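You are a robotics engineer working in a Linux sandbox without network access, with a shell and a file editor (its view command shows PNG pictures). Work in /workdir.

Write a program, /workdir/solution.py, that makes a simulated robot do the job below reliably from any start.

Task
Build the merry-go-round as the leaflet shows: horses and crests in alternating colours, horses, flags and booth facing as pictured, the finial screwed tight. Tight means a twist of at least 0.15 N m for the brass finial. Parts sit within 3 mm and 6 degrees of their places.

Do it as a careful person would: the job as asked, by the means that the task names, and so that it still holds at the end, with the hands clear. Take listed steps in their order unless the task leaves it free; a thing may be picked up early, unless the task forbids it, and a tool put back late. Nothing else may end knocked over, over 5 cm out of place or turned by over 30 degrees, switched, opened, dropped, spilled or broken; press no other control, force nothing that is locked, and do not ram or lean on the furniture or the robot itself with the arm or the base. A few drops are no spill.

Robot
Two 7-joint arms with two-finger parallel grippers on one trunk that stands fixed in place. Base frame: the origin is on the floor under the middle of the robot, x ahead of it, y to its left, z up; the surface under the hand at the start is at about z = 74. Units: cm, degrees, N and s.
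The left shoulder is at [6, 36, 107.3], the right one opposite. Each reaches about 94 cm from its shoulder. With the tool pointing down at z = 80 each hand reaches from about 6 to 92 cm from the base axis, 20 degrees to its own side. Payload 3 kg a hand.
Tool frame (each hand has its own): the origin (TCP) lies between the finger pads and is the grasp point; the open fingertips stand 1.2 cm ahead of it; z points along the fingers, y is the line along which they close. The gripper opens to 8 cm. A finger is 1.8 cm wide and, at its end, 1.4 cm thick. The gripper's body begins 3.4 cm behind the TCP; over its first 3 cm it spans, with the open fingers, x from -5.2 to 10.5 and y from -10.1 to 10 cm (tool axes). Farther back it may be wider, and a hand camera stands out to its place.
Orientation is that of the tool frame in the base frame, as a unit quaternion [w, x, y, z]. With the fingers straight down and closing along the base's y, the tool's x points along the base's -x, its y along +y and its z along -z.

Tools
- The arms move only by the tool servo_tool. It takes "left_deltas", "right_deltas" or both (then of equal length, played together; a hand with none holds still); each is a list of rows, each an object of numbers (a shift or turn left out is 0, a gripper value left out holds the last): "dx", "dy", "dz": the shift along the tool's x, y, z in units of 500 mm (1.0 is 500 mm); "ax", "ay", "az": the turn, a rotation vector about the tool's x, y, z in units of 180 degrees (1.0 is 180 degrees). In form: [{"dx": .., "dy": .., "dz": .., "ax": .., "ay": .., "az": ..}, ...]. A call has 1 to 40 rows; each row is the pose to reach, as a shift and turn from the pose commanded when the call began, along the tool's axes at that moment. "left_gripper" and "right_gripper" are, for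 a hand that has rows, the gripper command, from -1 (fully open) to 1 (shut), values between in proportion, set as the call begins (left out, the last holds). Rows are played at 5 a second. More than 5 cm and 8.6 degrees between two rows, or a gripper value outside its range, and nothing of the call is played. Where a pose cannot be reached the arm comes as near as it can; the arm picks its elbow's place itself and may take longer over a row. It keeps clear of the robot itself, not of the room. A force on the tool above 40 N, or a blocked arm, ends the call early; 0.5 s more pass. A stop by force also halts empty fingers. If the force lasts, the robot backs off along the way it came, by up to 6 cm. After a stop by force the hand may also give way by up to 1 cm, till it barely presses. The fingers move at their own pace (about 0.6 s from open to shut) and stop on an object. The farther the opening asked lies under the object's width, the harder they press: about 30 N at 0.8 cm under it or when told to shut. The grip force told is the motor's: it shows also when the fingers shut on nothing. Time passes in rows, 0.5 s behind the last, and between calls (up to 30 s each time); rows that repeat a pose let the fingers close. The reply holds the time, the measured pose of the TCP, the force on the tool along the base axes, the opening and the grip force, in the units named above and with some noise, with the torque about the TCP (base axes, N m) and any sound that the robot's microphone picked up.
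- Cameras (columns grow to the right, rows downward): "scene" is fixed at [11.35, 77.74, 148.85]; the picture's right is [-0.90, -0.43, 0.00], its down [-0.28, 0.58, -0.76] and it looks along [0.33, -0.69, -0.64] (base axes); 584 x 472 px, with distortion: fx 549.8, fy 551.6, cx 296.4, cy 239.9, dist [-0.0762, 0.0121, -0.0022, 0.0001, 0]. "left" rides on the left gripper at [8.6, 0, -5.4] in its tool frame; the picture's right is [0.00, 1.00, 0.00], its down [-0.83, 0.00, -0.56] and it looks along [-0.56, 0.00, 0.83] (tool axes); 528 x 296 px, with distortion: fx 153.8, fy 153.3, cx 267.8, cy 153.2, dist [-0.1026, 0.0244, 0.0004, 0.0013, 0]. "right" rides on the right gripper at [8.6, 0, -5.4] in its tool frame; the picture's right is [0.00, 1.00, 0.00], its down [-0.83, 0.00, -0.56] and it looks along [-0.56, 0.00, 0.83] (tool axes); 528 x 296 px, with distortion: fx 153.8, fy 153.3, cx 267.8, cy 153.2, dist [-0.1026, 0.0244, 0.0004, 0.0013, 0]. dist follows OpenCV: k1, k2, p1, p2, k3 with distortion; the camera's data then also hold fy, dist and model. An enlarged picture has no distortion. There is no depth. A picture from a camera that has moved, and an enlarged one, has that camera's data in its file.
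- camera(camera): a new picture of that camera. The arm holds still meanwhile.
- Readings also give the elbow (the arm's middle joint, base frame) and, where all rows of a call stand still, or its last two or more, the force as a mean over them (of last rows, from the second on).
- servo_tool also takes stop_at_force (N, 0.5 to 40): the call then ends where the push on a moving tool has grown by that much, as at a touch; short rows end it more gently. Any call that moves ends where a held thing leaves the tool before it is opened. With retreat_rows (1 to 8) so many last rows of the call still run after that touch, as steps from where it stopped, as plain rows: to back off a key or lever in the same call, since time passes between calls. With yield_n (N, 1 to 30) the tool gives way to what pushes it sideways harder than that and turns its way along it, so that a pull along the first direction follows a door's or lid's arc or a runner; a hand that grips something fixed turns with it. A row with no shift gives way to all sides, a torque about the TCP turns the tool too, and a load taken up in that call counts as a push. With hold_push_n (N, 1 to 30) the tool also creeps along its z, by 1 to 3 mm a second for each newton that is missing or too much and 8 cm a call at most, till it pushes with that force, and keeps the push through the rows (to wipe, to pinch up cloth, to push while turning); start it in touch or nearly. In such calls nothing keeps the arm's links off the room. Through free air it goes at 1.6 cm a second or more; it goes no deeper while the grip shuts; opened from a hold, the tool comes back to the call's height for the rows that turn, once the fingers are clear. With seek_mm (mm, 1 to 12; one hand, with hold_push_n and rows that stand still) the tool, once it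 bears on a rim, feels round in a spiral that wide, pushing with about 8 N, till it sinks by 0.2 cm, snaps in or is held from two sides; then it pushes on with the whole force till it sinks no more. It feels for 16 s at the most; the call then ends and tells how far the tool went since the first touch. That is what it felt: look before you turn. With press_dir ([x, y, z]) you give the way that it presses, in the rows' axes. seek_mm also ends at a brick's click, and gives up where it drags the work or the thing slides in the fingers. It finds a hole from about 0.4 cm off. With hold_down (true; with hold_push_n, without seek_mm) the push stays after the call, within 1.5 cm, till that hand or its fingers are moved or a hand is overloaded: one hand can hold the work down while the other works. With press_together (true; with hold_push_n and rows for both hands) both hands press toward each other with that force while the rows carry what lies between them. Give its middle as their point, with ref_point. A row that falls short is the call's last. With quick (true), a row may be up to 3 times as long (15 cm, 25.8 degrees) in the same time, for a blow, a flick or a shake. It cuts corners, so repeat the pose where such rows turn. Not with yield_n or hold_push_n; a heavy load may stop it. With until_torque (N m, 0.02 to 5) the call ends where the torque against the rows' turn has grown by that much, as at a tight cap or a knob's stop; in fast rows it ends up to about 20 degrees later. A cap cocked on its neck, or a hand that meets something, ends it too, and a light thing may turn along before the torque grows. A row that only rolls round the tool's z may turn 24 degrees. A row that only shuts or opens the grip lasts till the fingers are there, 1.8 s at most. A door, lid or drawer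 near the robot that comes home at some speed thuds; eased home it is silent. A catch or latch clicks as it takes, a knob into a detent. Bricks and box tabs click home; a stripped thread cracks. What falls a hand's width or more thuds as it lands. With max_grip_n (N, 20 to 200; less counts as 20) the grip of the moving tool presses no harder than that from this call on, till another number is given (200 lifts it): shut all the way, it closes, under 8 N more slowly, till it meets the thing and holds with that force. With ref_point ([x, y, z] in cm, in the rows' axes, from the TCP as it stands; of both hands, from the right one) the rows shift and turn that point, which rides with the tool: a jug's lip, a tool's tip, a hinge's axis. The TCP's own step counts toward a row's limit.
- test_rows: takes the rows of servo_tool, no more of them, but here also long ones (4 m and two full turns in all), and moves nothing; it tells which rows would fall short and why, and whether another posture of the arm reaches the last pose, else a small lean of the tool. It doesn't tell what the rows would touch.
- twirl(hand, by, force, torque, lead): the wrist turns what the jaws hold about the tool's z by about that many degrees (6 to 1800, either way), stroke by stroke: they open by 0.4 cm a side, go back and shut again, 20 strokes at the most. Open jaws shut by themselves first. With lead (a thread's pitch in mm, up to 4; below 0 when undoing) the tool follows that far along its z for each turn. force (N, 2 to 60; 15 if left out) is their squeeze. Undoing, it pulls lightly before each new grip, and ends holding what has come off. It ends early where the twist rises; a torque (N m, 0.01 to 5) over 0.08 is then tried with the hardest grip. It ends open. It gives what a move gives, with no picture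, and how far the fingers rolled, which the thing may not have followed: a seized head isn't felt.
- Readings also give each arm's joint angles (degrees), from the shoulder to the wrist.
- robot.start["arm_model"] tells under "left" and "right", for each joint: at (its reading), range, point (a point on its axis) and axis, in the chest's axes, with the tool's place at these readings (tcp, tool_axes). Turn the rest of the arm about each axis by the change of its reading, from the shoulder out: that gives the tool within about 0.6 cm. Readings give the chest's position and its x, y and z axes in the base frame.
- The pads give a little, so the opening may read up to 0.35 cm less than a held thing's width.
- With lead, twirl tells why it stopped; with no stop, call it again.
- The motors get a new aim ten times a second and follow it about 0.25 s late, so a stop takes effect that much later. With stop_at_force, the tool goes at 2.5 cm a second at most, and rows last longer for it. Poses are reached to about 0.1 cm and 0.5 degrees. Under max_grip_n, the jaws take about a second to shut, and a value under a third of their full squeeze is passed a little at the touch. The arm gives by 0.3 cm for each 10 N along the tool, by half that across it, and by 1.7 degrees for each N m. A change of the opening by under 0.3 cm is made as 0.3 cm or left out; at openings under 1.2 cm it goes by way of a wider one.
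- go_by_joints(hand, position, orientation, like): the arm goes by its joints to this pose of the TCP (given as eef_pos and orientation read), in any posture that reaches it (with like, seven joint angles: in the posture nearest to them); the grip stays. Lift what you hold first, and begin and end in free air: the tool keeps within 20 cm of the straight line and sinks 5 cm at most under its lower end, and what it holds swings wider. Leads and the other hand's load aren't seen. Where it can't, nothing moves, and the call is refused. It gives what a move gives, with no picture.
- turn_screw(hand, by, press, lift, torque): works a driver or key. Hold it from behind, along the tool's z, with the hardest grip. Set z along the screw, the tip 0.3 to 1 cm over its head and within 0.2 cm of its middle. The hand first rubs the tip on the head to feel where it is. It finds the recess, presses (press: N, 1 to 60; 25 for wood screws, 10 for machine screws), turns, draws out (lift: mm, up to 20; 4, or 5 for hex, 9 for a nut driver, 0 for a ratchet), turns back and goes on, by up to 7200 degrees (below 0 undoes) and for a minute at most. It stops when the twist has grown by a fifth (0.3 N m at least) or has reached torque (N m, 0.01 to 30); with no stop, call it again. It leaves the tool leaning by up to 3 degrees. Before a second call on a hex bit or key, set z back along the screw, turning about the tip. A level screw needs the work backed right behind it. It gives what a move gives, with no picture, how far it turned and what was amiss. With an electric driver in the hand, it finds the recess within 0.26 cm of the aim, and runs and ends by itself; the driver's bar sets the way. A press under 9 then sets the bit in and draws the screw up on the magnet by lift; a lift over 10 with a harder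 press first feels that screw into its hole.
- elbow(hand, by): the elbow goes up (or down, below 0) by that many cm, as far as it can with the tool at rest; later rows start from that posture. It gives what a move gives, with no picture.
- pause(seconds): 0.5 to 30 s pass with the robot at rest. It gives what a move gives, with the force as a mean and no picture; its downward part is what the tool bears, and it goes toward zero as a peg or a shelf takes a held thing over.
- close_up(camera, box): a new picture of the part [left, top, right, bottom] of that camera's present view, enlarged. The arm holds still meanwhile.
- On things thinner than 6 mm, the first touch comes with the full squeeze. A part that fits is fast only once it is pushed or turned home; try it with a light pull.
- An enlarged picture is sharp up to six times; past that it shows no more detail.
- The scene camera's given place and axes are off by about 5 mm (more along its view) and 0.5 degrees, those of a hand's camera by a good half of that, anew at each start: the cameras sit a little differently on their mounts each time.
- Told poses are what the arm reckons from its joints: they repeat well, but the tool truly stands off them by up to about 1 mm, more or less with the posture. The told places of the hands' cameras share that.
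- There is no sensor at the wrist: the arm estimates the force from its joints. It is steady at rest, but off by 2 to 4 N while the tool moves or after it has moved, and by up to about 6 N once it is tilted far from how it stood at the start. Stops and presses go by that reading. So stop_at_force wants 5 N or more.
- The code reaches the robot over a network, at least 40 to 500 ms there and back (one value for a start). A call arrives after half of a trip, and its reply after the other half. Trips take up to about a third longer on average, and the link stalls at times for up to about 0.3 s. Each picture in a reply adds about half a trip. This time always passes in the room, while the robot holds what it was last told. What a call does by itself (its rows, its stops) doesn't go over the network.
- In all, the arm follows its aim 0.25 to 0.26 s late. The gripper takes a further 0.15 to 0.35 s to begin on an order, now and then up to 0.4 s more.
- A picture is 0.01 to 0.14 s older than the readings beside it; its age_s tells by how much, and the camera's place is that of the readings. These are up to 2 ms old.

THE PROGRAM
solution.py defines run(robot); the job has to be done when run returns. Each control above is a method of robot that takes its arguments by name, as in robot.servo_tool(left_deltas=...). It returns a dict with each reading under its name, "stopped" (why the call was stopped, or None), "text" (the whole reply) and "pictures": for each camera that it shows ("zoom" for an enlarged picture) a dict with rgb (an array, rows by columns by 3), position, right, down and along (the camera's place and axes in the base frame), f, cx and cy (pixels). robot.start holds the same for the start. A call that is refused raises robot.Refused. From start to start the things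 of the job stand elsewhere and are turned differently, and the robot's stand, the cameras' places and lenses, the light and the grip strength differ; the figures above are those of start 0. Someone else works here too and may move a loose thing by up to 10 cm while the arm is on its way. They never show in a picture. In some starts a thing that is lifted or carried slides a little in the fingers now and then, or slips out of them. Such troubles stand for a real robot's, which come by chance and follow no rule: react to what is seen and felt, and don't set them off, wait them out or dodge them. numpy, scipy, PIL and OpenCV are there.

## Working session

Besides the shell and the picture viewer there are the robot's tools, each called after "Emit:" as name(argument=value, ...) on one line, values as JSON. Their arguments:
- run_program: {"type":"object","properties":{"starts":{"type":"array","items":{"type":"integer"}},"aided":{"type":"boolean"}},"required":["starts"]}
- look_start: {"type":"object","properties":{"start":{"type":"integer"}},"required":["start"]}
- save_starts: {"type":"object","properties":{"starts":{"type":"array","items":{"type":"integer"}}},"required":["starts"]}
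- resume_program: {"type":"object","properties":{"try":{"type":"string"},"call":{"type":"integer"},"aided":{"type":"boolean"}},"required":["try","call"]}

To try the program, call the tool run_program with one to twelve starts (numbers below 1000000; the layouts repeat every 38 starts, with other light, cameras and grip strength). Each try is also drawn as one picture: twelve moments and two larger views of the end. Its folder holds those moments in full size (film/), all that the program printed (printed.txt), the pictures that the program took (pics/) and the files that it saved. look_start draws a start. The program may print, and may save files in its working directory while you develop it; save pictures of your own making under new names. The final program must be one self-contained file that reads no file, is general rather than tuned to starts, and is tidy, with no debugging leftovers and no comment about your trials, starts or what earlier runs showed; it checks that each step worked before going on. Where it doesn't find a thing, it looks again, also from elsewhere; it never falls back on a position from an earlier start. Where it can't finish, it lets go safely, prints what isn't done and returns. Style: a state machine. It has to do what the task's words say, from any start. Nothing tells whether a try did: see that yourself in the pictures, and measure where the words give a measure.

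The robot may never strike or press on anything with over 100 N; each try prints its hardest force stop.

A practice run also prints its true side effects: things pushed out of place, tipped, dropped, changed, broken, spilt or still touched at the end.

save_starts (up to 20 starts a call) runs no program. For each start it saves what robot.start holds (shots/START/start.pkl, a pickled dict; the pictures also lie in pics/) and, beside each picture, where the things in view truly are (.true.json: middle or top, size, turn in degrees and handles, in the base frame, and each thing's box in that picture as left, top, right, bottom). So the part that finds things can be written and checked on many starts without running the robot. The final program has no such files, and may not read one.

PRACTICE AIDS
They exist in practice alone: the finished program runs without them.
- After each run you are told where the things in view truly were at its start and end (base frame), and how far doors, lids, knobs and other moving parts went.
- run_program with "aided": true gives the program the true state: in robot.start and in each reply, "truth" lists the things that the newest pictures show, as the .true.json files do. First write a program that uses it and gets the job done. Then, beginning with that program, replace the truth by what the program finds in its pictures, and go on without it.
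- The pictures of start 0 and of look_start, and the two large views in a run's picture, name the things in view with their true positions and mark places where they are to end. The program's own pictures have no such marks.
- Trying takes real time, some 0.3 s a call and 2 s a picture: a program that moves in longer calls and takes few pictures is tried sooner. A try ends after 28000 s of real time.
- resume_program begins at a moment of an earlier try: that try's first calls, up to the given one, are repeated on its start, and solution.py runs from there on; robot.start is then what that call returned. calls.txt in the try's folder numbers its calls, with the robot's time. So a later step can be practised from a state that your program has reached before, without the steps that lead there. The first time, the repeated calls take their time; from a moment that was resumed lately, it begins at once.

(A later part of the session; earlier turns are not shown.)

Emit:
run_program(starts=[208,226,227,190,191,192,193,194,196,197,201,202])

```text
start 208: the program ran to its end; ended at 1478 s after 772 calls; force stops 0; side effects: none; picture: runs/042_start208/film.png
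truly, at the start (base frame, cm): fairground plinth middle [64.4, 12.5, 76.9], turned 97.0 degrees; round platform middle [75.2, 52.8, 75.8], turned -165.0 degrees; carousel horse middle [58.2, 52.4, 78.6], turned -90.0 degrees; carousel horse middle [53.0, 45.4, 78.6], turned -90.0 degrees; carousel horse middle [75.2, 33.5, 78.6], turned -90.0 degrees; carousel horse middle [53.0, 52.4, 78.6], turned -90.0 degrees; carousel horse middle [70.6, 33.5, 78.6], turned -90.0 degrees; carousel horse middle [66.0, 33.5, 78.6], turned -90.0 degrees; centre column middle [65.2, -23.1, 80.3], turned 163.0 degrees; upper deck middle [77.5, -23.9, 75.5], turned -174.0 degrees; painted crest middle [52.5, -8.2, 76.3], turned -90.0 degrees; painted crest middle [57.1, -8.2, 76.3], turned -90.0 degrees; painted crest middle [66.3, -8.2, 76.3], turned -90.0 degrees; painted crest middle [61.7, -8.2, 76.3], turned -90.0 degrees; painted crest middle [70.9, -8.2, 76.3], turned -90.0 degrees; painted crest middle [75.5, -8.2, 76.3], turned -90.0 degrees
truly, at the end (base frame, cm): fairground plinth middle [58.5, 8.4, 76.9], turned -90.0 degrees; round platform middle [60.2, 8.4, 77.3], turned -150.0 degrees; carousel horse middle [62.8, 13.0, 80.7], turned 150.0 degrees; carousel horse middle [65.6, 8.4, 80.7], turned 90.0 degrees; carousel horse middle [63.0, 3.7, 80.7], turned 30.0 degrees; carousel horse middle [57.5, 13.0, 80.7], turned -150.0 degrees; carousel horse middle [54.8, 8.3, 80.7], turned -90.0 degrees; carousel horse middle [57.6, 3.7, 80.7], turned -30.0 degrees; centre column middle [60.2, 8.4, 84.0], turned 150.0 degrees; upper deck middle [60.2, 8.4, 85.6], turned -150.0 degrees; painted crest middle [53.4, 8.4, 86.9], turned -90.0 degrees; painted crest middle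 [56.8, 2.5, 86.9], turned 151.0 degrees; painted crest middle [63.6, 2.5, 86.9], turned -150.0 degrees; painted crest middle [67.0, 8.4, 86.9], turned -90.0 degrees; painted crest middle [63.6, 14.3, 86.9], turned -30.0 degrees; painted crest middle [56.8, 14.2, 86.9], turned -150.0 degrees
The merry-go-round is built and its finial is tight.
seated 20 attempts 21111111111111116211 pinches 00000000000000000000 calls 772 real 1738 cpu 185 MB 300

start 226: the program ran to its end; ended at 1788 s after 852 calls; force stops 0; side effects: none; picture: runs/042_start226/film.png
truly, at the start (base frame, cm): fairground plinth middle [71.3, 9.5, 76.9], turned 163.0 degrees; round platform middle [81.7, 51.8, 75.8], turned -46.0 degrees; carousel horse middle [68.4, 48.5, 78.6], turned -91.0 degrees; carousel horse middle [63.1, 41.6, 78.6], turned -91.0 degrees; carousel horse middle [85.2, 29.2, 78.6], turned -91.0 degrees; carousel horse middle [63.2, 48.6, 78.6], turned -91.0 degrees; carousel horse middle [80.6, 29.3, 78.6], turned -91.0 degrees; carousel horse middle [76.0, 29.4, 78.6], turned -91.0 degrees; centre column middle [66.4, -28.4, 80.3], turned -171.0 degrees; upper deck middle [83.3, -29.7, 75.5], turned -122.0 degrees; painted crest middle [62.5, -13.2, 76.3], turned -90.0 degrees; painted crest middle [67.1, -13.2, 76.3], turned -90.0 degrees; painted crest middle [76.3, -13.2, 76.3], turned -90.0 degrees; painted crest middle [71.7, -13.2, 76.3], turned -90.0 degrees; painted crest middle [80.9, -13.2, 76.3], turned -90.0 degrees; painted crest middle [85.5, -13.2, 76.3], turned -90.0 degrees
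truly, at the end (base frame, cm): fairground plinth middle [67.4, 3.5, 76.9], turned -90.0 degrees; round platform middle [69.1, 3.5, 77.3], turned -31.0 degrees; carousel horse middle [71.8, -1.2, 80.7], turned 29.0 degrees; carousel horse middle [66.4, -1.1, 80.7], turned -31.0 degrees; carousel horse middle [71.8, 8.2, 80.7], turned 149.0 degrees; carousel horse middle [66.4, 8.2, 80.7], turned -150.0 degrees; carousel horse middle [63.7, 3.5, 80.7], turned -91.0 degrees; carousel horse middle [74.5, 3.5, 80.7], turned 89.0 degrees; centre column middle [69.1, 3.5, 84.0], turned -150.0 degrees; upper deck middle [69.0, 3.5, 85.6], turned -90.0 degrees; painted crest middle [62.3, 3.6, 86.9], turned -90.0 degrees; painted crest middle [75.8, 3.5, 86.9], turned -90.0 degrees; painted crest middle [72.4, -2.4, 86.9], turned -150.0 degrees; painted crest middle [65.6, -2.3, 86.9], turned 150.0 degrees; painted crest middle [72.4, 9.4, 86.9], turned -30.0 degrees; painted crest middle [65.7, 9.4, 86.9], turned -150.0 degrees
The merry-go-round is built and its finial is tight.
seated 20 attempts 31111111111114313211 pinches 00000000000000000000 calls 852 real 1888 cpu 194 MB 306

start 227: the program ran to its end; ended at 1594 s after 930 calls; force stops 0; side effects: none; picture: runs/042_start227/film.png
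truly, at the start (base frame, cm): fairground plinth middle [64.0, 6.4, 76.9], turned -107.0 degrees; round platform middle [71.6, 49.5, 75.8], turned 48.0 degrees; carousel horse middle [58.2, 47.4, 78.6], turned -90.0 degrees; carousel horse middle [53.0, 40.4, 78.6], turned -90.0 degrees; carousel horse middle [75.2, 28.4, 78.6], turned -90.0 degrees; carousel horse middle [53.0, 47.4, 78.6], turned -90.0 degrees; carousel horse middle [70.6, 28.4, 78.6], turned -90.0 degrees; carousel horse middle [66.0, 28.4, 78.6], turned -90.0 degrees; centre column middle [50.7, -21.7, 80.3], turned 21.0 degrees; upper deck middle [76.0, -31.3, 75.5], turned 75.0 degrees; painted crest middle [52.5, -13.2, 76.3], turned -90.0 degrees; painted crest middle [57.1, -13.2, 76.3], turned -90.0 degrees; painted crest middle [66.3, -13.2, 76.3], turned -90.0 degrees; painted crest middle [61.7, -13.2, 76.3], turned -90.0 degrees; painted crest middle [70.9, -13.2, 76.3], turned -90.0 degrees; painted crest middle [75.5, -13.2, 76.3], turned -90.0 degrees
truly, at the end (base frame, cm): fairground plinth middle [59.9, 4.5, 76.9], turned -91.0 degrees; round platform middle [61.6, 4.5, 77.3], turned 28.0 degrees; carousel horse middle [64.4, 9.1, 80.7], turned 149.0 degrees; carousel horse middle [58.8, -0.2, 80.7], turned -31.0 degrees; carousel horse middle [64.3, -0.2, 80.7], turned 28.0 degrees; carousel horse middle [67.0, 4.4, 80.7], turned 88.0 degrees; carousel horse middle [56.2, 4.6, 80.7], turned -91.0 degrees; carousel horse middle [59.0, 9.2, 80.7], turned -152.0 degrees; centre column middle [61.7, 4.5, 84.0], turned 30.0 degrees; upper deck middle [61.7, 4.5, 85.6], turned 89.0 degrees; painted crest middle [54.9, 4.6, 86.9], turned -91.0 degrees; painted crest middle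 [58.2, -1.3, 86.9], turned 149.0 degrees; painted crest middle [65.0, -1.4, 86.9], turned -150.0 degrees; painted crest middle [68.4, 4.4, 86.9], turned -91.0 degrees; painted crest middle [65.1, 10.4, 86.9], turned 149.0 degrees; painted crest middle [58.3, 10.4, 86.9], turned -151.0 degrees
The merry-go-round is built and its finial is tight.
seated 20 attempts 41114132111111113322 pinches 00000000000000100000 calls 930 real 1827 cpu 236 MB 305

start 190: the program ran to its end; ended at 2252 s after 993 calls; force stops 0; side effects: swap eyelets was pushed out of place; picture: runs/042_start190/film.png
truly, at the start (base frame, cm): fairground plinth middle [48.8, -7.7, 76.9], turned 79.0 degrees; round platform middle [58.3, 34.3, 75.8], turned 33.0 degrees; carousel horse middle [43.2, 32.4, 78.6], turned -90.0 degrees; carousel horse middle [38.0, 25.4, 78.6], turned -90.0 degrees; carousel horse middle [60.2, 13.4, 78.6], turned -90.0 degrees; carousel horse middle [38.0, 32.4, 78.6], turned -90.0 degrees; carousel horse middle [55.6, 13.4, 78.6], turned -90.0 degrees; carousel horse middle [51.0, 13.4, 78.6], turned -90.0 degrees; centre column middle [40.2, -35.5, 80.3], turned 8.0 degrees; upper deck middle [57.2, -43.5, 75.5], turned 117.0 degrees; painted crest middle [34.0, -26.3, 76.3], turned -87.0 degrees; painted crest middle [38.6, -26.0, 76.3], turned -87.0 degrees; painted crest middle [47.8, -25.5, 76.3], turned -87.0 degrees; painted crest middle [43.2, -25.7, 76.3], turned -87.0 degrees; painted crest middle [52.4, -25.2, 76.3], turned -87.0 degrees; painted crest middle [57.0, -24.9, 76.3], turned -87.0 degrees
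truly, at the end (base frame, cm): fairground plinth middle [48.8, -7.6, 76.9], turned -90.0 degrees; round platform middle [50.5, -7.6, 77.3], turned 32.0 degrees; carousel horse middle [53.0, -2.9, 80.7], turned 152.0 degrees; carousel horse middle [55.9, -7.4, 80.7], turned 91.0 degrees; carousel horse middle [53.4, -12.2, 80.7], turned 32.0 degrees; carousel horse middle [47.6, -3.1, 80.7], turned -149.0 degrees; carousel horse middle [45.1, -7.9, 80.7], turned -88.0 degrees; carousel horse middle [48.0, -12.4, 80.7], turned -28.0 degrees; centre column middle [50.5, -7.6, 84.0], turned 30.0 degrees; upper deck middle [50.5, -7.6, 85.6], turned 88.0 degrees; painted crest middle [54.0, -1.8, 86.9], turned -32.0 degrees; painted crest middle [57.4, -7.8, 86.9], turned -92.0 degrees; painted crest middle [43.5, -7.4, 86.9], turned -92.0 degrees; painted crest middle [46.8, -13.6, 86.9], turned 148.0 degrees; painted crest middle [53.7, -13.6, 86.9], turned -152.0 degrees; painted crest middle [47.2, -1.7, 86.9], turned -152.0 degrees
Not done: flag
seated 19 attempts 2111111111111111112f pinches 00000000000000000000 calls 993 real 2320 cpu 300 MB 298

start 191: the program ran to its end; ended at 1473 s after 774 calls; force stops 0; side effects: none; picture: runs/042_start191/film.png
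truly, at the start (base frame, cm): fairground plinth middle [63.9, -2.1, 76.9], turned -93.0 degrees; round platform middle [72.3, 34.4, 75.8], turned 74.0 degrees; carousel horse middle [58.2, 37.4, 78.6], turned -90.0 degrees; carousel horse middle [53.0, 30.4, 78.6], turned -90.0 degrees; carousel horse middle [75.2, 18.5, 78.6], turned -90.0 degrees; carousel horse middle [53.0, 37.4, 78.6], turned -90.0 degrees; carousel horse middle [70.6, 18.5, 78.6], turned -90.0 degrees; carousel horse middle [66.0, 18.5, 78.6], turned -90.0 degrees; centre column middle [54.9, -28.7, 80.3], turned -87.0 degrees; upper deck middle [73.0, -36.9, 75.5], turned 151.0 degrees; painted crest middle [52.5, -20.2, 76.3], turned -87.0 degrees; painted crest middle [57.1, -20.0, 76.3], turned -87.0 degrees; painted crest middle [66.3, -19.5, 76.3], turned -87.0 degrees; painted crest middle [61.7, -19.7, 76.3], turned -87.0 degrees; painted crest middle [70.9, -19.2, 76.3], turned -87.0 degrees; painted crest middle [75.4, -19.0, 76.3], turned -87.0 degrees
truly, at the end (base frame, cm): fairground plinth middle [63.9, -2.1, 76.9], turned -93.0 degrees; round platform middle [65.6, -2.2, 77.3], turned 87.0 degrees; carousel horse middle [60.2, -1.9, 80.7], turned -93.0 degrees; carousel horse middle [68.5, 2.4, 80.7], turned 147.0 degrees; carousel horse middle [63.1, 2.6, 80.7], turned -153.0 degrees; carousel horse middle [68.1, -6.9, 80.7], turned 27.0 degrees; carousel horse middle [62.7, -6.7, 80.7], turned -33.0 degrees; centre column middle [65.6, -2.1, 84.0], turned -93.0 degrees; upper deck middle [65.6, -2.2, 85.6], turned 147.0 degrees; painted crest middle [58.8, -1.8, 86.9], turned -94.0 degrees; painted crest middle [61.9, -7.8, 86.9], turned -33.0 degrees; painted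 crest middle [68.7, -8.2, 86.9], turned -153.0 degrees; painted crest middle [72.4, -2.6, 86.9], turned -94.0 degrees; painted crest middle [69.4, 3.5, 86.9], turned 147.0 degrees; painted crest middle [62.6, 3.9, 86.9], turned 27.0 degrees; striped roof middle [65.6, -2.1, 87.0], turned 27.0 degrees
The merry-go-round is built and its finial is tight.
seated 20 attempts 11111111111111224111 pinches 00000000000001000000 calls 774 real 1602 cpu 153 MB 298

start 192: the program ran to its end; ended at 1261 s after 747 calls; force stops 0; side effects: none; picture: runs/042_start192/film.png
truly, at the start (base frame, cm): fairground plinth middle [70.9, 4.0, 76.9], turned -117.0 degrees; round platform middle [84.6, 50.6, 75.8], turned 133.0 degrees; carousel horse middle [68.2, 47.5, 78.6], turned -90.0 degrees; carousel horse middle [63.0, 40.4, 78.6], turned -90.0 degrees; carousel horse middle [85.2, 28.5, 78.6], turned -90.0 degrees; carousel horse middle [63.0, 47.4, 78.6], turned -90.0 degrees; carousel horse middle [80.6, 28.5, 78.6], turned -90.0 degrees; carousel horse middle [76.0, 28.5, 78.6], turned -90.0 degrees; centre column middle [60.7, -22.8, 80.3], turned 46.0 degrees; upper deck middle [77.7, -30.3, 75.5], turned -91.0 degrees; painted crest middle [61.1, -15.0, 76.3], turned -91.0 degrees; painted crest middle [65.7, -15.1, 76.3], turned -91.0 degrees; painted crest middle [74.9, -15.3, 76.3], turned -91.0 degrees; painted crest middle [70.3, -15.2, 76.3], turned -91.0 degrees; painted crest middle [79.5, -15.3, 76.3], turned -91.0 degrees; painted crest middle [84.1, -15.4, 76.3], turned -91.0 degrees
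truly, at the end (base frame, cm): fairground plinth middle [67.0, -0.1, 76.9], turned -90.0 degrees; round platform middle [68.6, 0.0, 77.3], turned 151.0 degrees; carousel horse middle [71.5, -4.6, 80.7], turned 30.0 degrees; carousel horse middle [66.1, -4.7, 80.7], turned -29.0 degrees; carousel horse middle [71.3, 4.7, 80.7], turned 150.0 degrees; carousel horse middle [65.9, 4.6, 80.7], turned -150.0 degrees; carousel horse middle [63.3, -0.1, 80.7], turned -90.0 degrees; carousel horse middle [74.0, 0.1, 80.7], turned 90.0 degrees; centre column middle [68.7, -0.1, 84.0], turned 30.0 degrees; upper deck middle [68.7, -0.1, 85.6], turned -91.0 degrees; painted crest middle [61.9, 0.0, 86.9], turned -91.0 degrees; painted crest middle [65.2, -5.9, 86.9], turned 149.0 degrees; painted crest middle [72.0, -6.0, 86.9], turned -151.0 degrees; painted crest middle [75.4, -0.2, 86.9], turned -91.0 degrees; painted crest middle [72.2, 5.8, 86.9], turned 150.0 degrees; painted crest middle [65.3, 5.9, 86.9], turned -151.0 degrees
The merry-go-round is built and its finial is tight.
seated 20 attempts 21111111211111212111 pinches 00000000000100000000 calls 747 real 1456 cpu 142 MB 298

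start 193: the program ran to its end; ended at 1180 s after 689 calls; force stops 0; side effects: none; picture: runs/042_start193/film.png
truly, at the start (base frame, cm): fairground plinth middle [55.0, 1.7, 76.9], turned -90.0 degrees; round platform middle [65.2, 46.7, 75.8], turned -141.0 degrees; carousel horse middle [48.9, 42.8, 78.6], turned -91.0 degrees; carousel horse middle [43.6, 35.9, 78.6], turned -91.0 degrees; carousel horse middle [65.6, 23.5, 78.6], turned -91.0 degrees; carousel horse middle [43.7, 42.9, 78.6], turned -91.0 degrees; carousel horse middle [61.0, 23.5, 78.6], turned -91.0 degrees; carousel horse middle [56.4, 23.6, 78.6], turned -91.0 degrees; centre column middle [42.0, -23.8, 80.3], turned -121.0 degrees; upper deck middle [64.7, -33.1, 75.5], turned 36.0 degrees; painted crest middle [40.7, -16.3, 76.3], turned -87.0 degrees; painted crest middle [45.3, -16.1, 76.3], turned -87.0 degrees; painted crest middle [54.5, -15.6, 76.3], turned -87.0 degrees; painted crest middle [49.9, -15.8, 76.3], turned -87.0 degrees; painted crest middle [59.1, -15.3, 76.3], turned -87.0 degrees; painted crest middle [63.7, -15.1, 76.3], turned -87.0 degrees
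truly, at the end (base frame, cm): fairground plinth middle [55.1, 1.7, 76.9], turned -90.0 degrees; round platform middle [56.8, 1.7, 77.3], turned 152.0 degrees; carousel horse middle [59.2, 6.5, 80.7], turned 152.0 degrees; carousel horse middle [54.3, -3.1, 80.7], turned -28.0 degrees; carousel horse middle [59.7, -2.8, 80.7], turned 32.0 degrees; carousel horse middle [53.9, 6.2, 80.7], turned -148.0 degrees; carousel horse middle [51.4, 1.4, 80.7], turned -88.0 degrees; carousel horse middle [62.1, 2.0, 80.7], turned 92.0 degrees; centre column middle [56.8, 1.7, 84.0], turned -150.0 degrees; upper deck middle [56.8, 1.7, 85.6], turned 31.0 degrees; painted crest middle [50.0, 1.6, 86.9], turned -89.0 degrees; painted crest middle [53.5, -4.2, 86.9], turned 151.0 degrees; painted crest middle [60.3, -4.1, 86.9], turned -149.0 degrees; painted crest middle [63.6, 1.8, 86.9], turned -89.0 degrees; painted crest middle [60.1, 7.6, 86.9], turned 151.0 degrees; painted crest middle [53.3, 7.5, 86.9], turned -149.0 degrees
The merry-go-round is built and its finial is tight.
seated 20 attempts 11111111111111113111 pinches 00000000010000000000 calls 689 real 1404 cpu 152 MB 299

start 194: the program ran to its end; ended at 1285 s after 753 calls; force stops 0; side effects: none; picture: runs/042_start194/film.png
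truly, at the start (base frame, cm): fairground plinth middle [65.0, -9.4, 76.9], turned -97.0 degrees; round platform middle [73.5, 29.9, 75.8], turned -52.0 degrees; carousel horse middle [58.2, 32.4, 78.6], turned -90.0 degrees; carousel horse middle [53.0, 25.4, 78.6], turned -90.0 degrees; carousel horse middle [75.2, 13.5, 78.6], turned -90.0 degrees; carousel horse middle [53.0, 32.4, 78.6], turned -90.0 degrees; carousel horse middle [70.6, 13.5, 78.6], turned -90.0 degrees; carousel horse middle [66.0, 13.5, 78.6], turned -90.0 degrees; centre column middle [49.4, -39.8, 80.3], turned -69.0 degrees; upper deck middle [68.0, -46.3, 75.5], turned -90.0 degrees; painted crest middle [51.1, -31.3, 76.3], turned -90.0 degrees; painted crest middle [55.7, -31.3, 76.3], turned -90.0 degrees; painted crest middle [64.9, -31.3, 76.3], turned -90.0 degrees; painted crest middle [60.3, -31.3, 76.3], turned -90.0 degrees; painted crest middle [69.5, -31.3, 76.3], turned -90.0 degrees; painted crest middle [74.1, -31.3, 76.3], turned -90.0 degrees
truly, at the end (base frame, cm): fairground plinth middle [57.0, -9.5, 76.9], turned -90.0 degrees; round platform middle [58.7, -9.5, 77.3], turned -29.0 degrees; carousel horse middle [53.3, -9.7, 80.7], turned -89.0 degrees; carousel horse middle [64.1, -9.3, 80.7], turned 91.0 degrees; carousel horse middle [61.2, -4.8, 80.7], turned 151.0 degrees; carousel horse middle [55.8, -5.0, 80.7], turned -149.0 degrees; carousel horse middle [61.6, -14.1, 80.7], turned 31.0 degrees; carousel horse middle [56.2, -14.3, 80.7], turned -29.0 degrees; centre column middle [58.7, -9.5, 84.0], turned -31.0 degrees; upper deck middle [58.7, -9.5, 85.6], turned -90.0 degrees; painted crest middle [51.9, -9.5, 86.9], turned -90.0 degrees; painted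 crest middle [55.4, -15.4, 86.9], turned -30.0 degrees; painted crest middle [62.2, -15.3, 86.9], turned -150.0 degrees; painted crest middle [65.5, -9.4, 86.9], turned -90.0 degrees; painted crest middle [71.6, -47.1, 74.9], turned -149.0 degrees; painted crest middle [74.1, -31.3, 76.3], turned -90.0 degrees
Not done: blue crest, teal crest, canopy, finial, booth, flag, flag
seated 13 attempts 2111111111111f000000 pinches 00000000000000000000 calls 753 real 1289 cpu 159 MB 298

start 196: the program ran to its end; ended at 1464 s after 734 calls; force stops 0; side effects: none; picture: runs/042_start196/film.png
truly, at the start (base frame, cm): fairground plinth middle [58.3, -1.0, 76.9], turned -164.0 degrees; round platform middle [69.3, 45.3, 75.8], turned -62.0 degrees; carousel horse middle [52.3, 44.3, 78.6], turned -93.0 degrees; carousel horse middle [46.8, 37.5, 78.6], turned -93.0 degrees; carousel horse middle [68.3, 24.4, 78.6], turned -93.0 degrees; carousel horse middle [47.1, 44.5, 78.6], turned -93.0 degrees; carousel horse middle [63.7, 24.6, 78.6], turned -93.0 degrees; carousel horse middle [59.1, 24.9, 78.6], turned -93.0 degrees; centre column middle [45.0, -31.9, 80.3], turned 115.0 degrees; upper deck middle [70.8, -39.7, 75.5], turned -96.0 degrees; painted crest middle [47.1, -22.3, 76.3], turned -91.0 degrees; painted crest middle [51.7, -22.4, 76.3], turned -91.0 degrees; painted crest middle [60.9, -22.6, 76.3], turned -91.0 degrees; painted crest middle [56.3, -22.5, 76.3], turned -91.0 degrees; painted crest middle [65.5, -22.6, 76.3], turned -91.0 degrees; painted crest middle [70.1, -22.7, 76.3], turned -91.0 degrees
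truly, at the end (base frame, cm): fairground plinth middle [58.4, -1.1, 76.9], turned -90.0 degrees; round platform middle [60.1, -1.1, 77.3], turned -31.0 degrees; carousel horse middle [62.8, 3.5, 80.7], turned 149.0 degrees; carousel horse middle [57.5, -5.8, 80.7], turned -31.0 degrees; carousel horse middle [62.8, -5.8, 80.7], turned 29.0 degrees; carousel horse middle [57.4, 3.5, 80.7], turned -151.0 degrees; carousel horse middle [54.8, -1.2, 80.7], turned -91.0 degrees; carousel horse middle [65.6, -1.1, 80.7], turned 90.0 degrees; centre column middle [60.1, -1.1, 84.0], turned 89.0 degrees; upper deck middle [60.1, -1.2, 85.6], turned -91.0 degrees; painted crest middle [53.3, -1.1, 86.9], turned -91.0 degrees; painted crest middle [56.6, -7.0, 86.9], turned 149.0 degrees; painted crest middle [63.5, -7.1, 86.9], turned -151.0 degrees; painted crest middle [66.9, -1.3, 86.9], turned -91.0 degrees; painted crest middle [63.6, 4.7, 86.9], turned 149.0 degrees; painted crest middle [56.8, 4.7, 86.9], turned -151.0 degrees
The merry-go-round is built and its finial is tight.
seated 20 attempts 21121111111111114111 pinches 00000000000000000000 calls 734 real 1632 cpu 144 MB 301

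start 197: the program ran to its end; ended at 1226 s after 676 calls; force stops 0; side effects: none; picture: runs/042_start197/film.png
truly, at the start (base frame, cm): fairground plinth middle [59.2, 1.6, 76.9], turned -77.0 degrees; round platform middle [71.9, 43.0, 75.8], turned 87.0 degrees; carousel horse middle [53.7, 43.4, 78.6], turned -93.0 degrees; carousel horse middle [48.1, 36.7, 78.6], turned -93.0 degrees; carousel horse middle [69.5, 23.4, 78.6], turned -93.0 degrees; carousel horse middle [48.5, 43.7, 78.6], turned -93.0 degrees; carousel horse middle [64.9, 23.7, 78.6], turned -93.0 degrees; carousel horse middle [60.4, 24.0, 78.6], turned -93.0 degrees; centre column middle [54.2, -22.9, 80.3], turned 179.0 degrees; upper deck middle [70.1, -32.8, 75.5], turned 147.0 degrees; painted crest middle [44.2, -15.6, 76.3], turned -88.0 degrees; painted crest middle [48.8, -15.4, 76.3], turned -88.0 degrees; painted crest middle [58.0, -15.0, 76.3], turned -88.0 degrees; painted crest middle [53.4, -15.2, 76.3], turned -88.0 degrees; painted crest middle [62.6, -14.9, 76.3], turned -88.0 degrees; painted crest middle [67.2, -14.7, 76.3], turned -88.0 degrees
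truly, at the end (base frame, cm): fairground plinth middle [59.3, 1.5, 76.9], turned -78.0 degrees; round platform middle [60.9, 1.9, 77.3], turned 103.0 degrees; carousel horse middle [62.5, 7.0, 80.7], turned 162.0 degrees; carousel horse middle [59.4, -3.3, 80.7], turned -18.0 degrees; carousel horse middle [64.6, -2.0, 80.7], turned 42.0 degrees; carousel horse middle [57.2, 5.8, 80.7], turned -138.0 degrees; carousel horse middle [55.7, 0.6, 80.7], turned -77.0 degrees; carousel horse middle [66.2, 3.1, 80.7], turned 103.0 degrees; centre column middle [60.9, 1.9, 84.0], turned -138.0 degrees; upper deck middle [60.9, 1.9, 85.6], turned 162.0 degrees; painted crest middle [54.3, 0.5, 86.9], turned -78.0 degrees; painted crest middle [58.8, -4.5, 86.9], turned 162.0 degrees; painted crest middle [65.5, -3.1, 86.9], turned -138.0 degrees; painted crest middle [67.6, 3.3, 86.9], turned -78.0 degrees; painted crest middle [63.0, 8.4, 86.9], turned 162.0 degrees; painted crest middle [56.4, 7.0, 86.9], turned -139.0 degrees
The merry-go-round is built and its finial is tight.
seated 20 attempts 11111112111111112111 pinches 00000000010000000000 calls 676 real 1438 cpu 131 MB 301

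start 201: the program ran to its end; ended at 1207 s after 707 calls; force stops 0; side effects: none; picture: runs/042_start201/film.png
truly, at the start (base frame, cm): fairground plinth middle [68.0, -1.7, 76.9], turned -86.0 degrees; round platform middle [71.7, 35.8, 75.8], turned 6.0 degrees; carousel horse middle [58.9, 38.1, 78.6], turned -92.0 degrees; carousel horse middle [53.4, 31.2, 78.6], turned -92.0 degrees; carousel horse middle [75.2, 18.5, 78.6], turned -92.0 degrees; carousel horse middle [53.7, 38.2, 78.6], turned -92.0 degrees; carousel horse middle [70.6, 18.7, 78.6], turned -92.0 degrees; carousel horse middle [66.0, 18.8, 78.6], turned -92.0 degrees; centre column middle [57.8, -34.7, 80.3], turned -63.0 degrees; upper deck middle [73.0, -39.7, 75.5], turned -4.0 degrees; painted crest middle [52.6, -26.0, 76.3], turned -87.0 degrees; painted crest middle [57.2, -25.7, 76.3], turned -87.0 degrees; painted crest middle [66.4, -25.2, 76.3], turned -87.0 degrees; painted crest middle [61.8, -25.5, 76.3], turned -87.0 degrees; painted crest middle [71.0, -25.0, 76.3], turned -87.0 degrees; painted crest middle [75.6, -24.7, 76.3], turned -87.0 degrees
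truly, at the end (base frame, cm): fairground plinth middle [62.5, -2.3, 76.9], turned -88.0 degrees; round platform middle [64.1, -2.2, 77.3], turned 34.0 degrees; carousel horse middle [66.5, 2.6, 80.7], turned 153.0 degrees; carousel horse middle [61.8, -7.1, 80.7], turned -26.0 degrees; carousel horse middle [67.2, -6.7, 80.7], turned 34.0 degrees; carousel horse middle [61.1, 2.2, 80.7], turned -146.0 degrees; carousel horse middle [58.8, -2.7, 80.7], turned -86.0 degrees; carousel horse middle [69.5, -1.8, 80.7], turned 93.0 degrees; centre column middle [64.1, -2.2, 84.0], turned -28.0 degrees; upper deck middle [64.2, -2.3, 85.6], turned -28.0 degrees; painted crest middle [57.4, -2.5, 86.9], turned -89.0 degrees; painted crest middle [60.9, -8.2, 86.9], turned 151.0 degrees; painted crest middle [67.7, -8.0, 86.9], turned -149.0 degrees; painted crest middle [71.0, -2.1, 86.9], turned -89.0 degrees; painted crest middle [67.4, 3.7, 86.9], turned 152.0 degrees; painted crest middle [60.6, 3.5, 86.9], turned 31.0 degrees
The merry-go-round is built and its finial is tight.
seated 20 attempts 21111111111111113111 pinches 00000000000000000000 calls 707 real 1424 cpu 141 MB 306

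start 202: the program ran to its end; ended at 1414 s after 773 calls; force stops 0; side effects: none; picture: runs/042_start202/film.png
truly, at the start (base frame, cm): fairground plinth middle [59.7, -4.6, 76.9], turned 87.0 degrees; round platform middle [63.8, 41.6, 75.8], turned 42.0 degrees; carousel horse middle [51.6, 38.1, 78.6], turned -87.0 degrees; carousel horse middle [46.9, 30.8, 78.6], turned -87.0 degrees; carousel horse middle [69.8, 20.2, 78.6], turned -87.0 degrees; carousel horse middle [46.5, 37.8, 78.6], turned -87.0 degrees; carousel horse middle [65.2, 19.9, 78.6], turned -87.0 degrees; carousel horse middle [60.6, 19.7, 78.6], turned -87.0 degrees; centre column middle [54.7, -29.7, 80.3], turned -2.0 degrees; upper deck middle [66.9, -37.7, 75.5], turned 92.0 degrees; painted crest middle [46.8, -21.3, 76.3], turned -87.0 degrees; painted crest middle [51.3, -21.1, 76.3], turned -87.0 degrees; painted crest middle [60.5, -20.6, 76.3], turned -87.0 degrees; painted crest middle [55.9, -20.8, 76.3], turned -87.0 degrees; painted crest middle [65.1, -20.4, 76.3], turned -87.0 degrees; painted crest middle [69.7, -20.2, 76.3], turned -87.0 degrees
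truly, at the end (base frame, cm): fairground plinth middle [59.7, -2.6, 76.9], turned -90.0 degrees; round platform middle [61.4, -2.6, 77.3], turned 29.0 degrees; carousel horse middle [64.1, 2.1, 80.7], turned 149.0 degrees; carousel horse middle [66.8, -2.6, 80.7], turned 89.0 degrees; carousel horse middle [64.1, -7.2, 80.7], turned 29.0 degrees; carousel horse middle [58.7, 2.1, 80.7], turned -150.0 degrees; carousel horse middle [56.1, -2.6, 80.7], turned -91.0 degrees; carousel horse middle [58.8, -7.2, 80.7], turned -31.0 degrees; centre column middle [61.4, -2.6, 84.0], turned 30.0 degrees; upper deck middle [61.4, -2.6, 85.6], turned 90.0 degrees; painted crest middle [54.6, -2.6, 86.9], turned -90.0 degrees; painted crest middle [58.0, -8.4, 86.9], turned 150.0 degrees; painted crest middle [64.9, 3.3, 86.9], turned 150.0 degrees; painted crest middle [68.2, -2.6, 86.9], turned -90.0 degrees; painted crest middle [64.8, -8.5, 86.9], turned -150.0 degrees; painted crest middle [58.1, 3.3, 86.9], turned -150.0 degrees
The merry-go-round is built and its finial is tight.
seated 20 attempts 21121111111111112111 pinches 00000000010000000000 calls 773 real 1597 cpu 189 MB 305
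```

```bash
cd /workdir && ls && wc -l src/*.py && cat dev/cfg.txt && ls runs | tail -15 && cat dev/an.sh
```

```text
data
dev
old
pics
runs
shots
solution.py
src
start0
    20 src/00_head.py
   230 src/10_geo.py
   270 src/15_parts.py
   311 src/20_fit.py
   239 src/30_arm.py
   326 src/40_world.py
   452 src/50_plan.py
   611 src/60_job.py
  2459 total
{'limit':4500}
041_start222
041_start223
041_start224
042_start190
042_start191
042_start192
042_start193
042_start194
042_start196
042_start197
042_start201
042_start202
042_start208
042_start226
042_start227
#!/bin/bash
# anomalies only: an.sh RUN [width] [lines]
python /workdir/dev/sl.py $1 | grep -v ':$' | sed -E 's/( <cant>){2,}/ <cant>+/g; s/ <INS #[0-9]+ STOP[^>]*>//g; s/(white|brown|blue|teal|upper) //g' | grep -v ':$' | grep -v 'horse.*no route' | cut -c1-${2:-230} | head -${3:-40}
```

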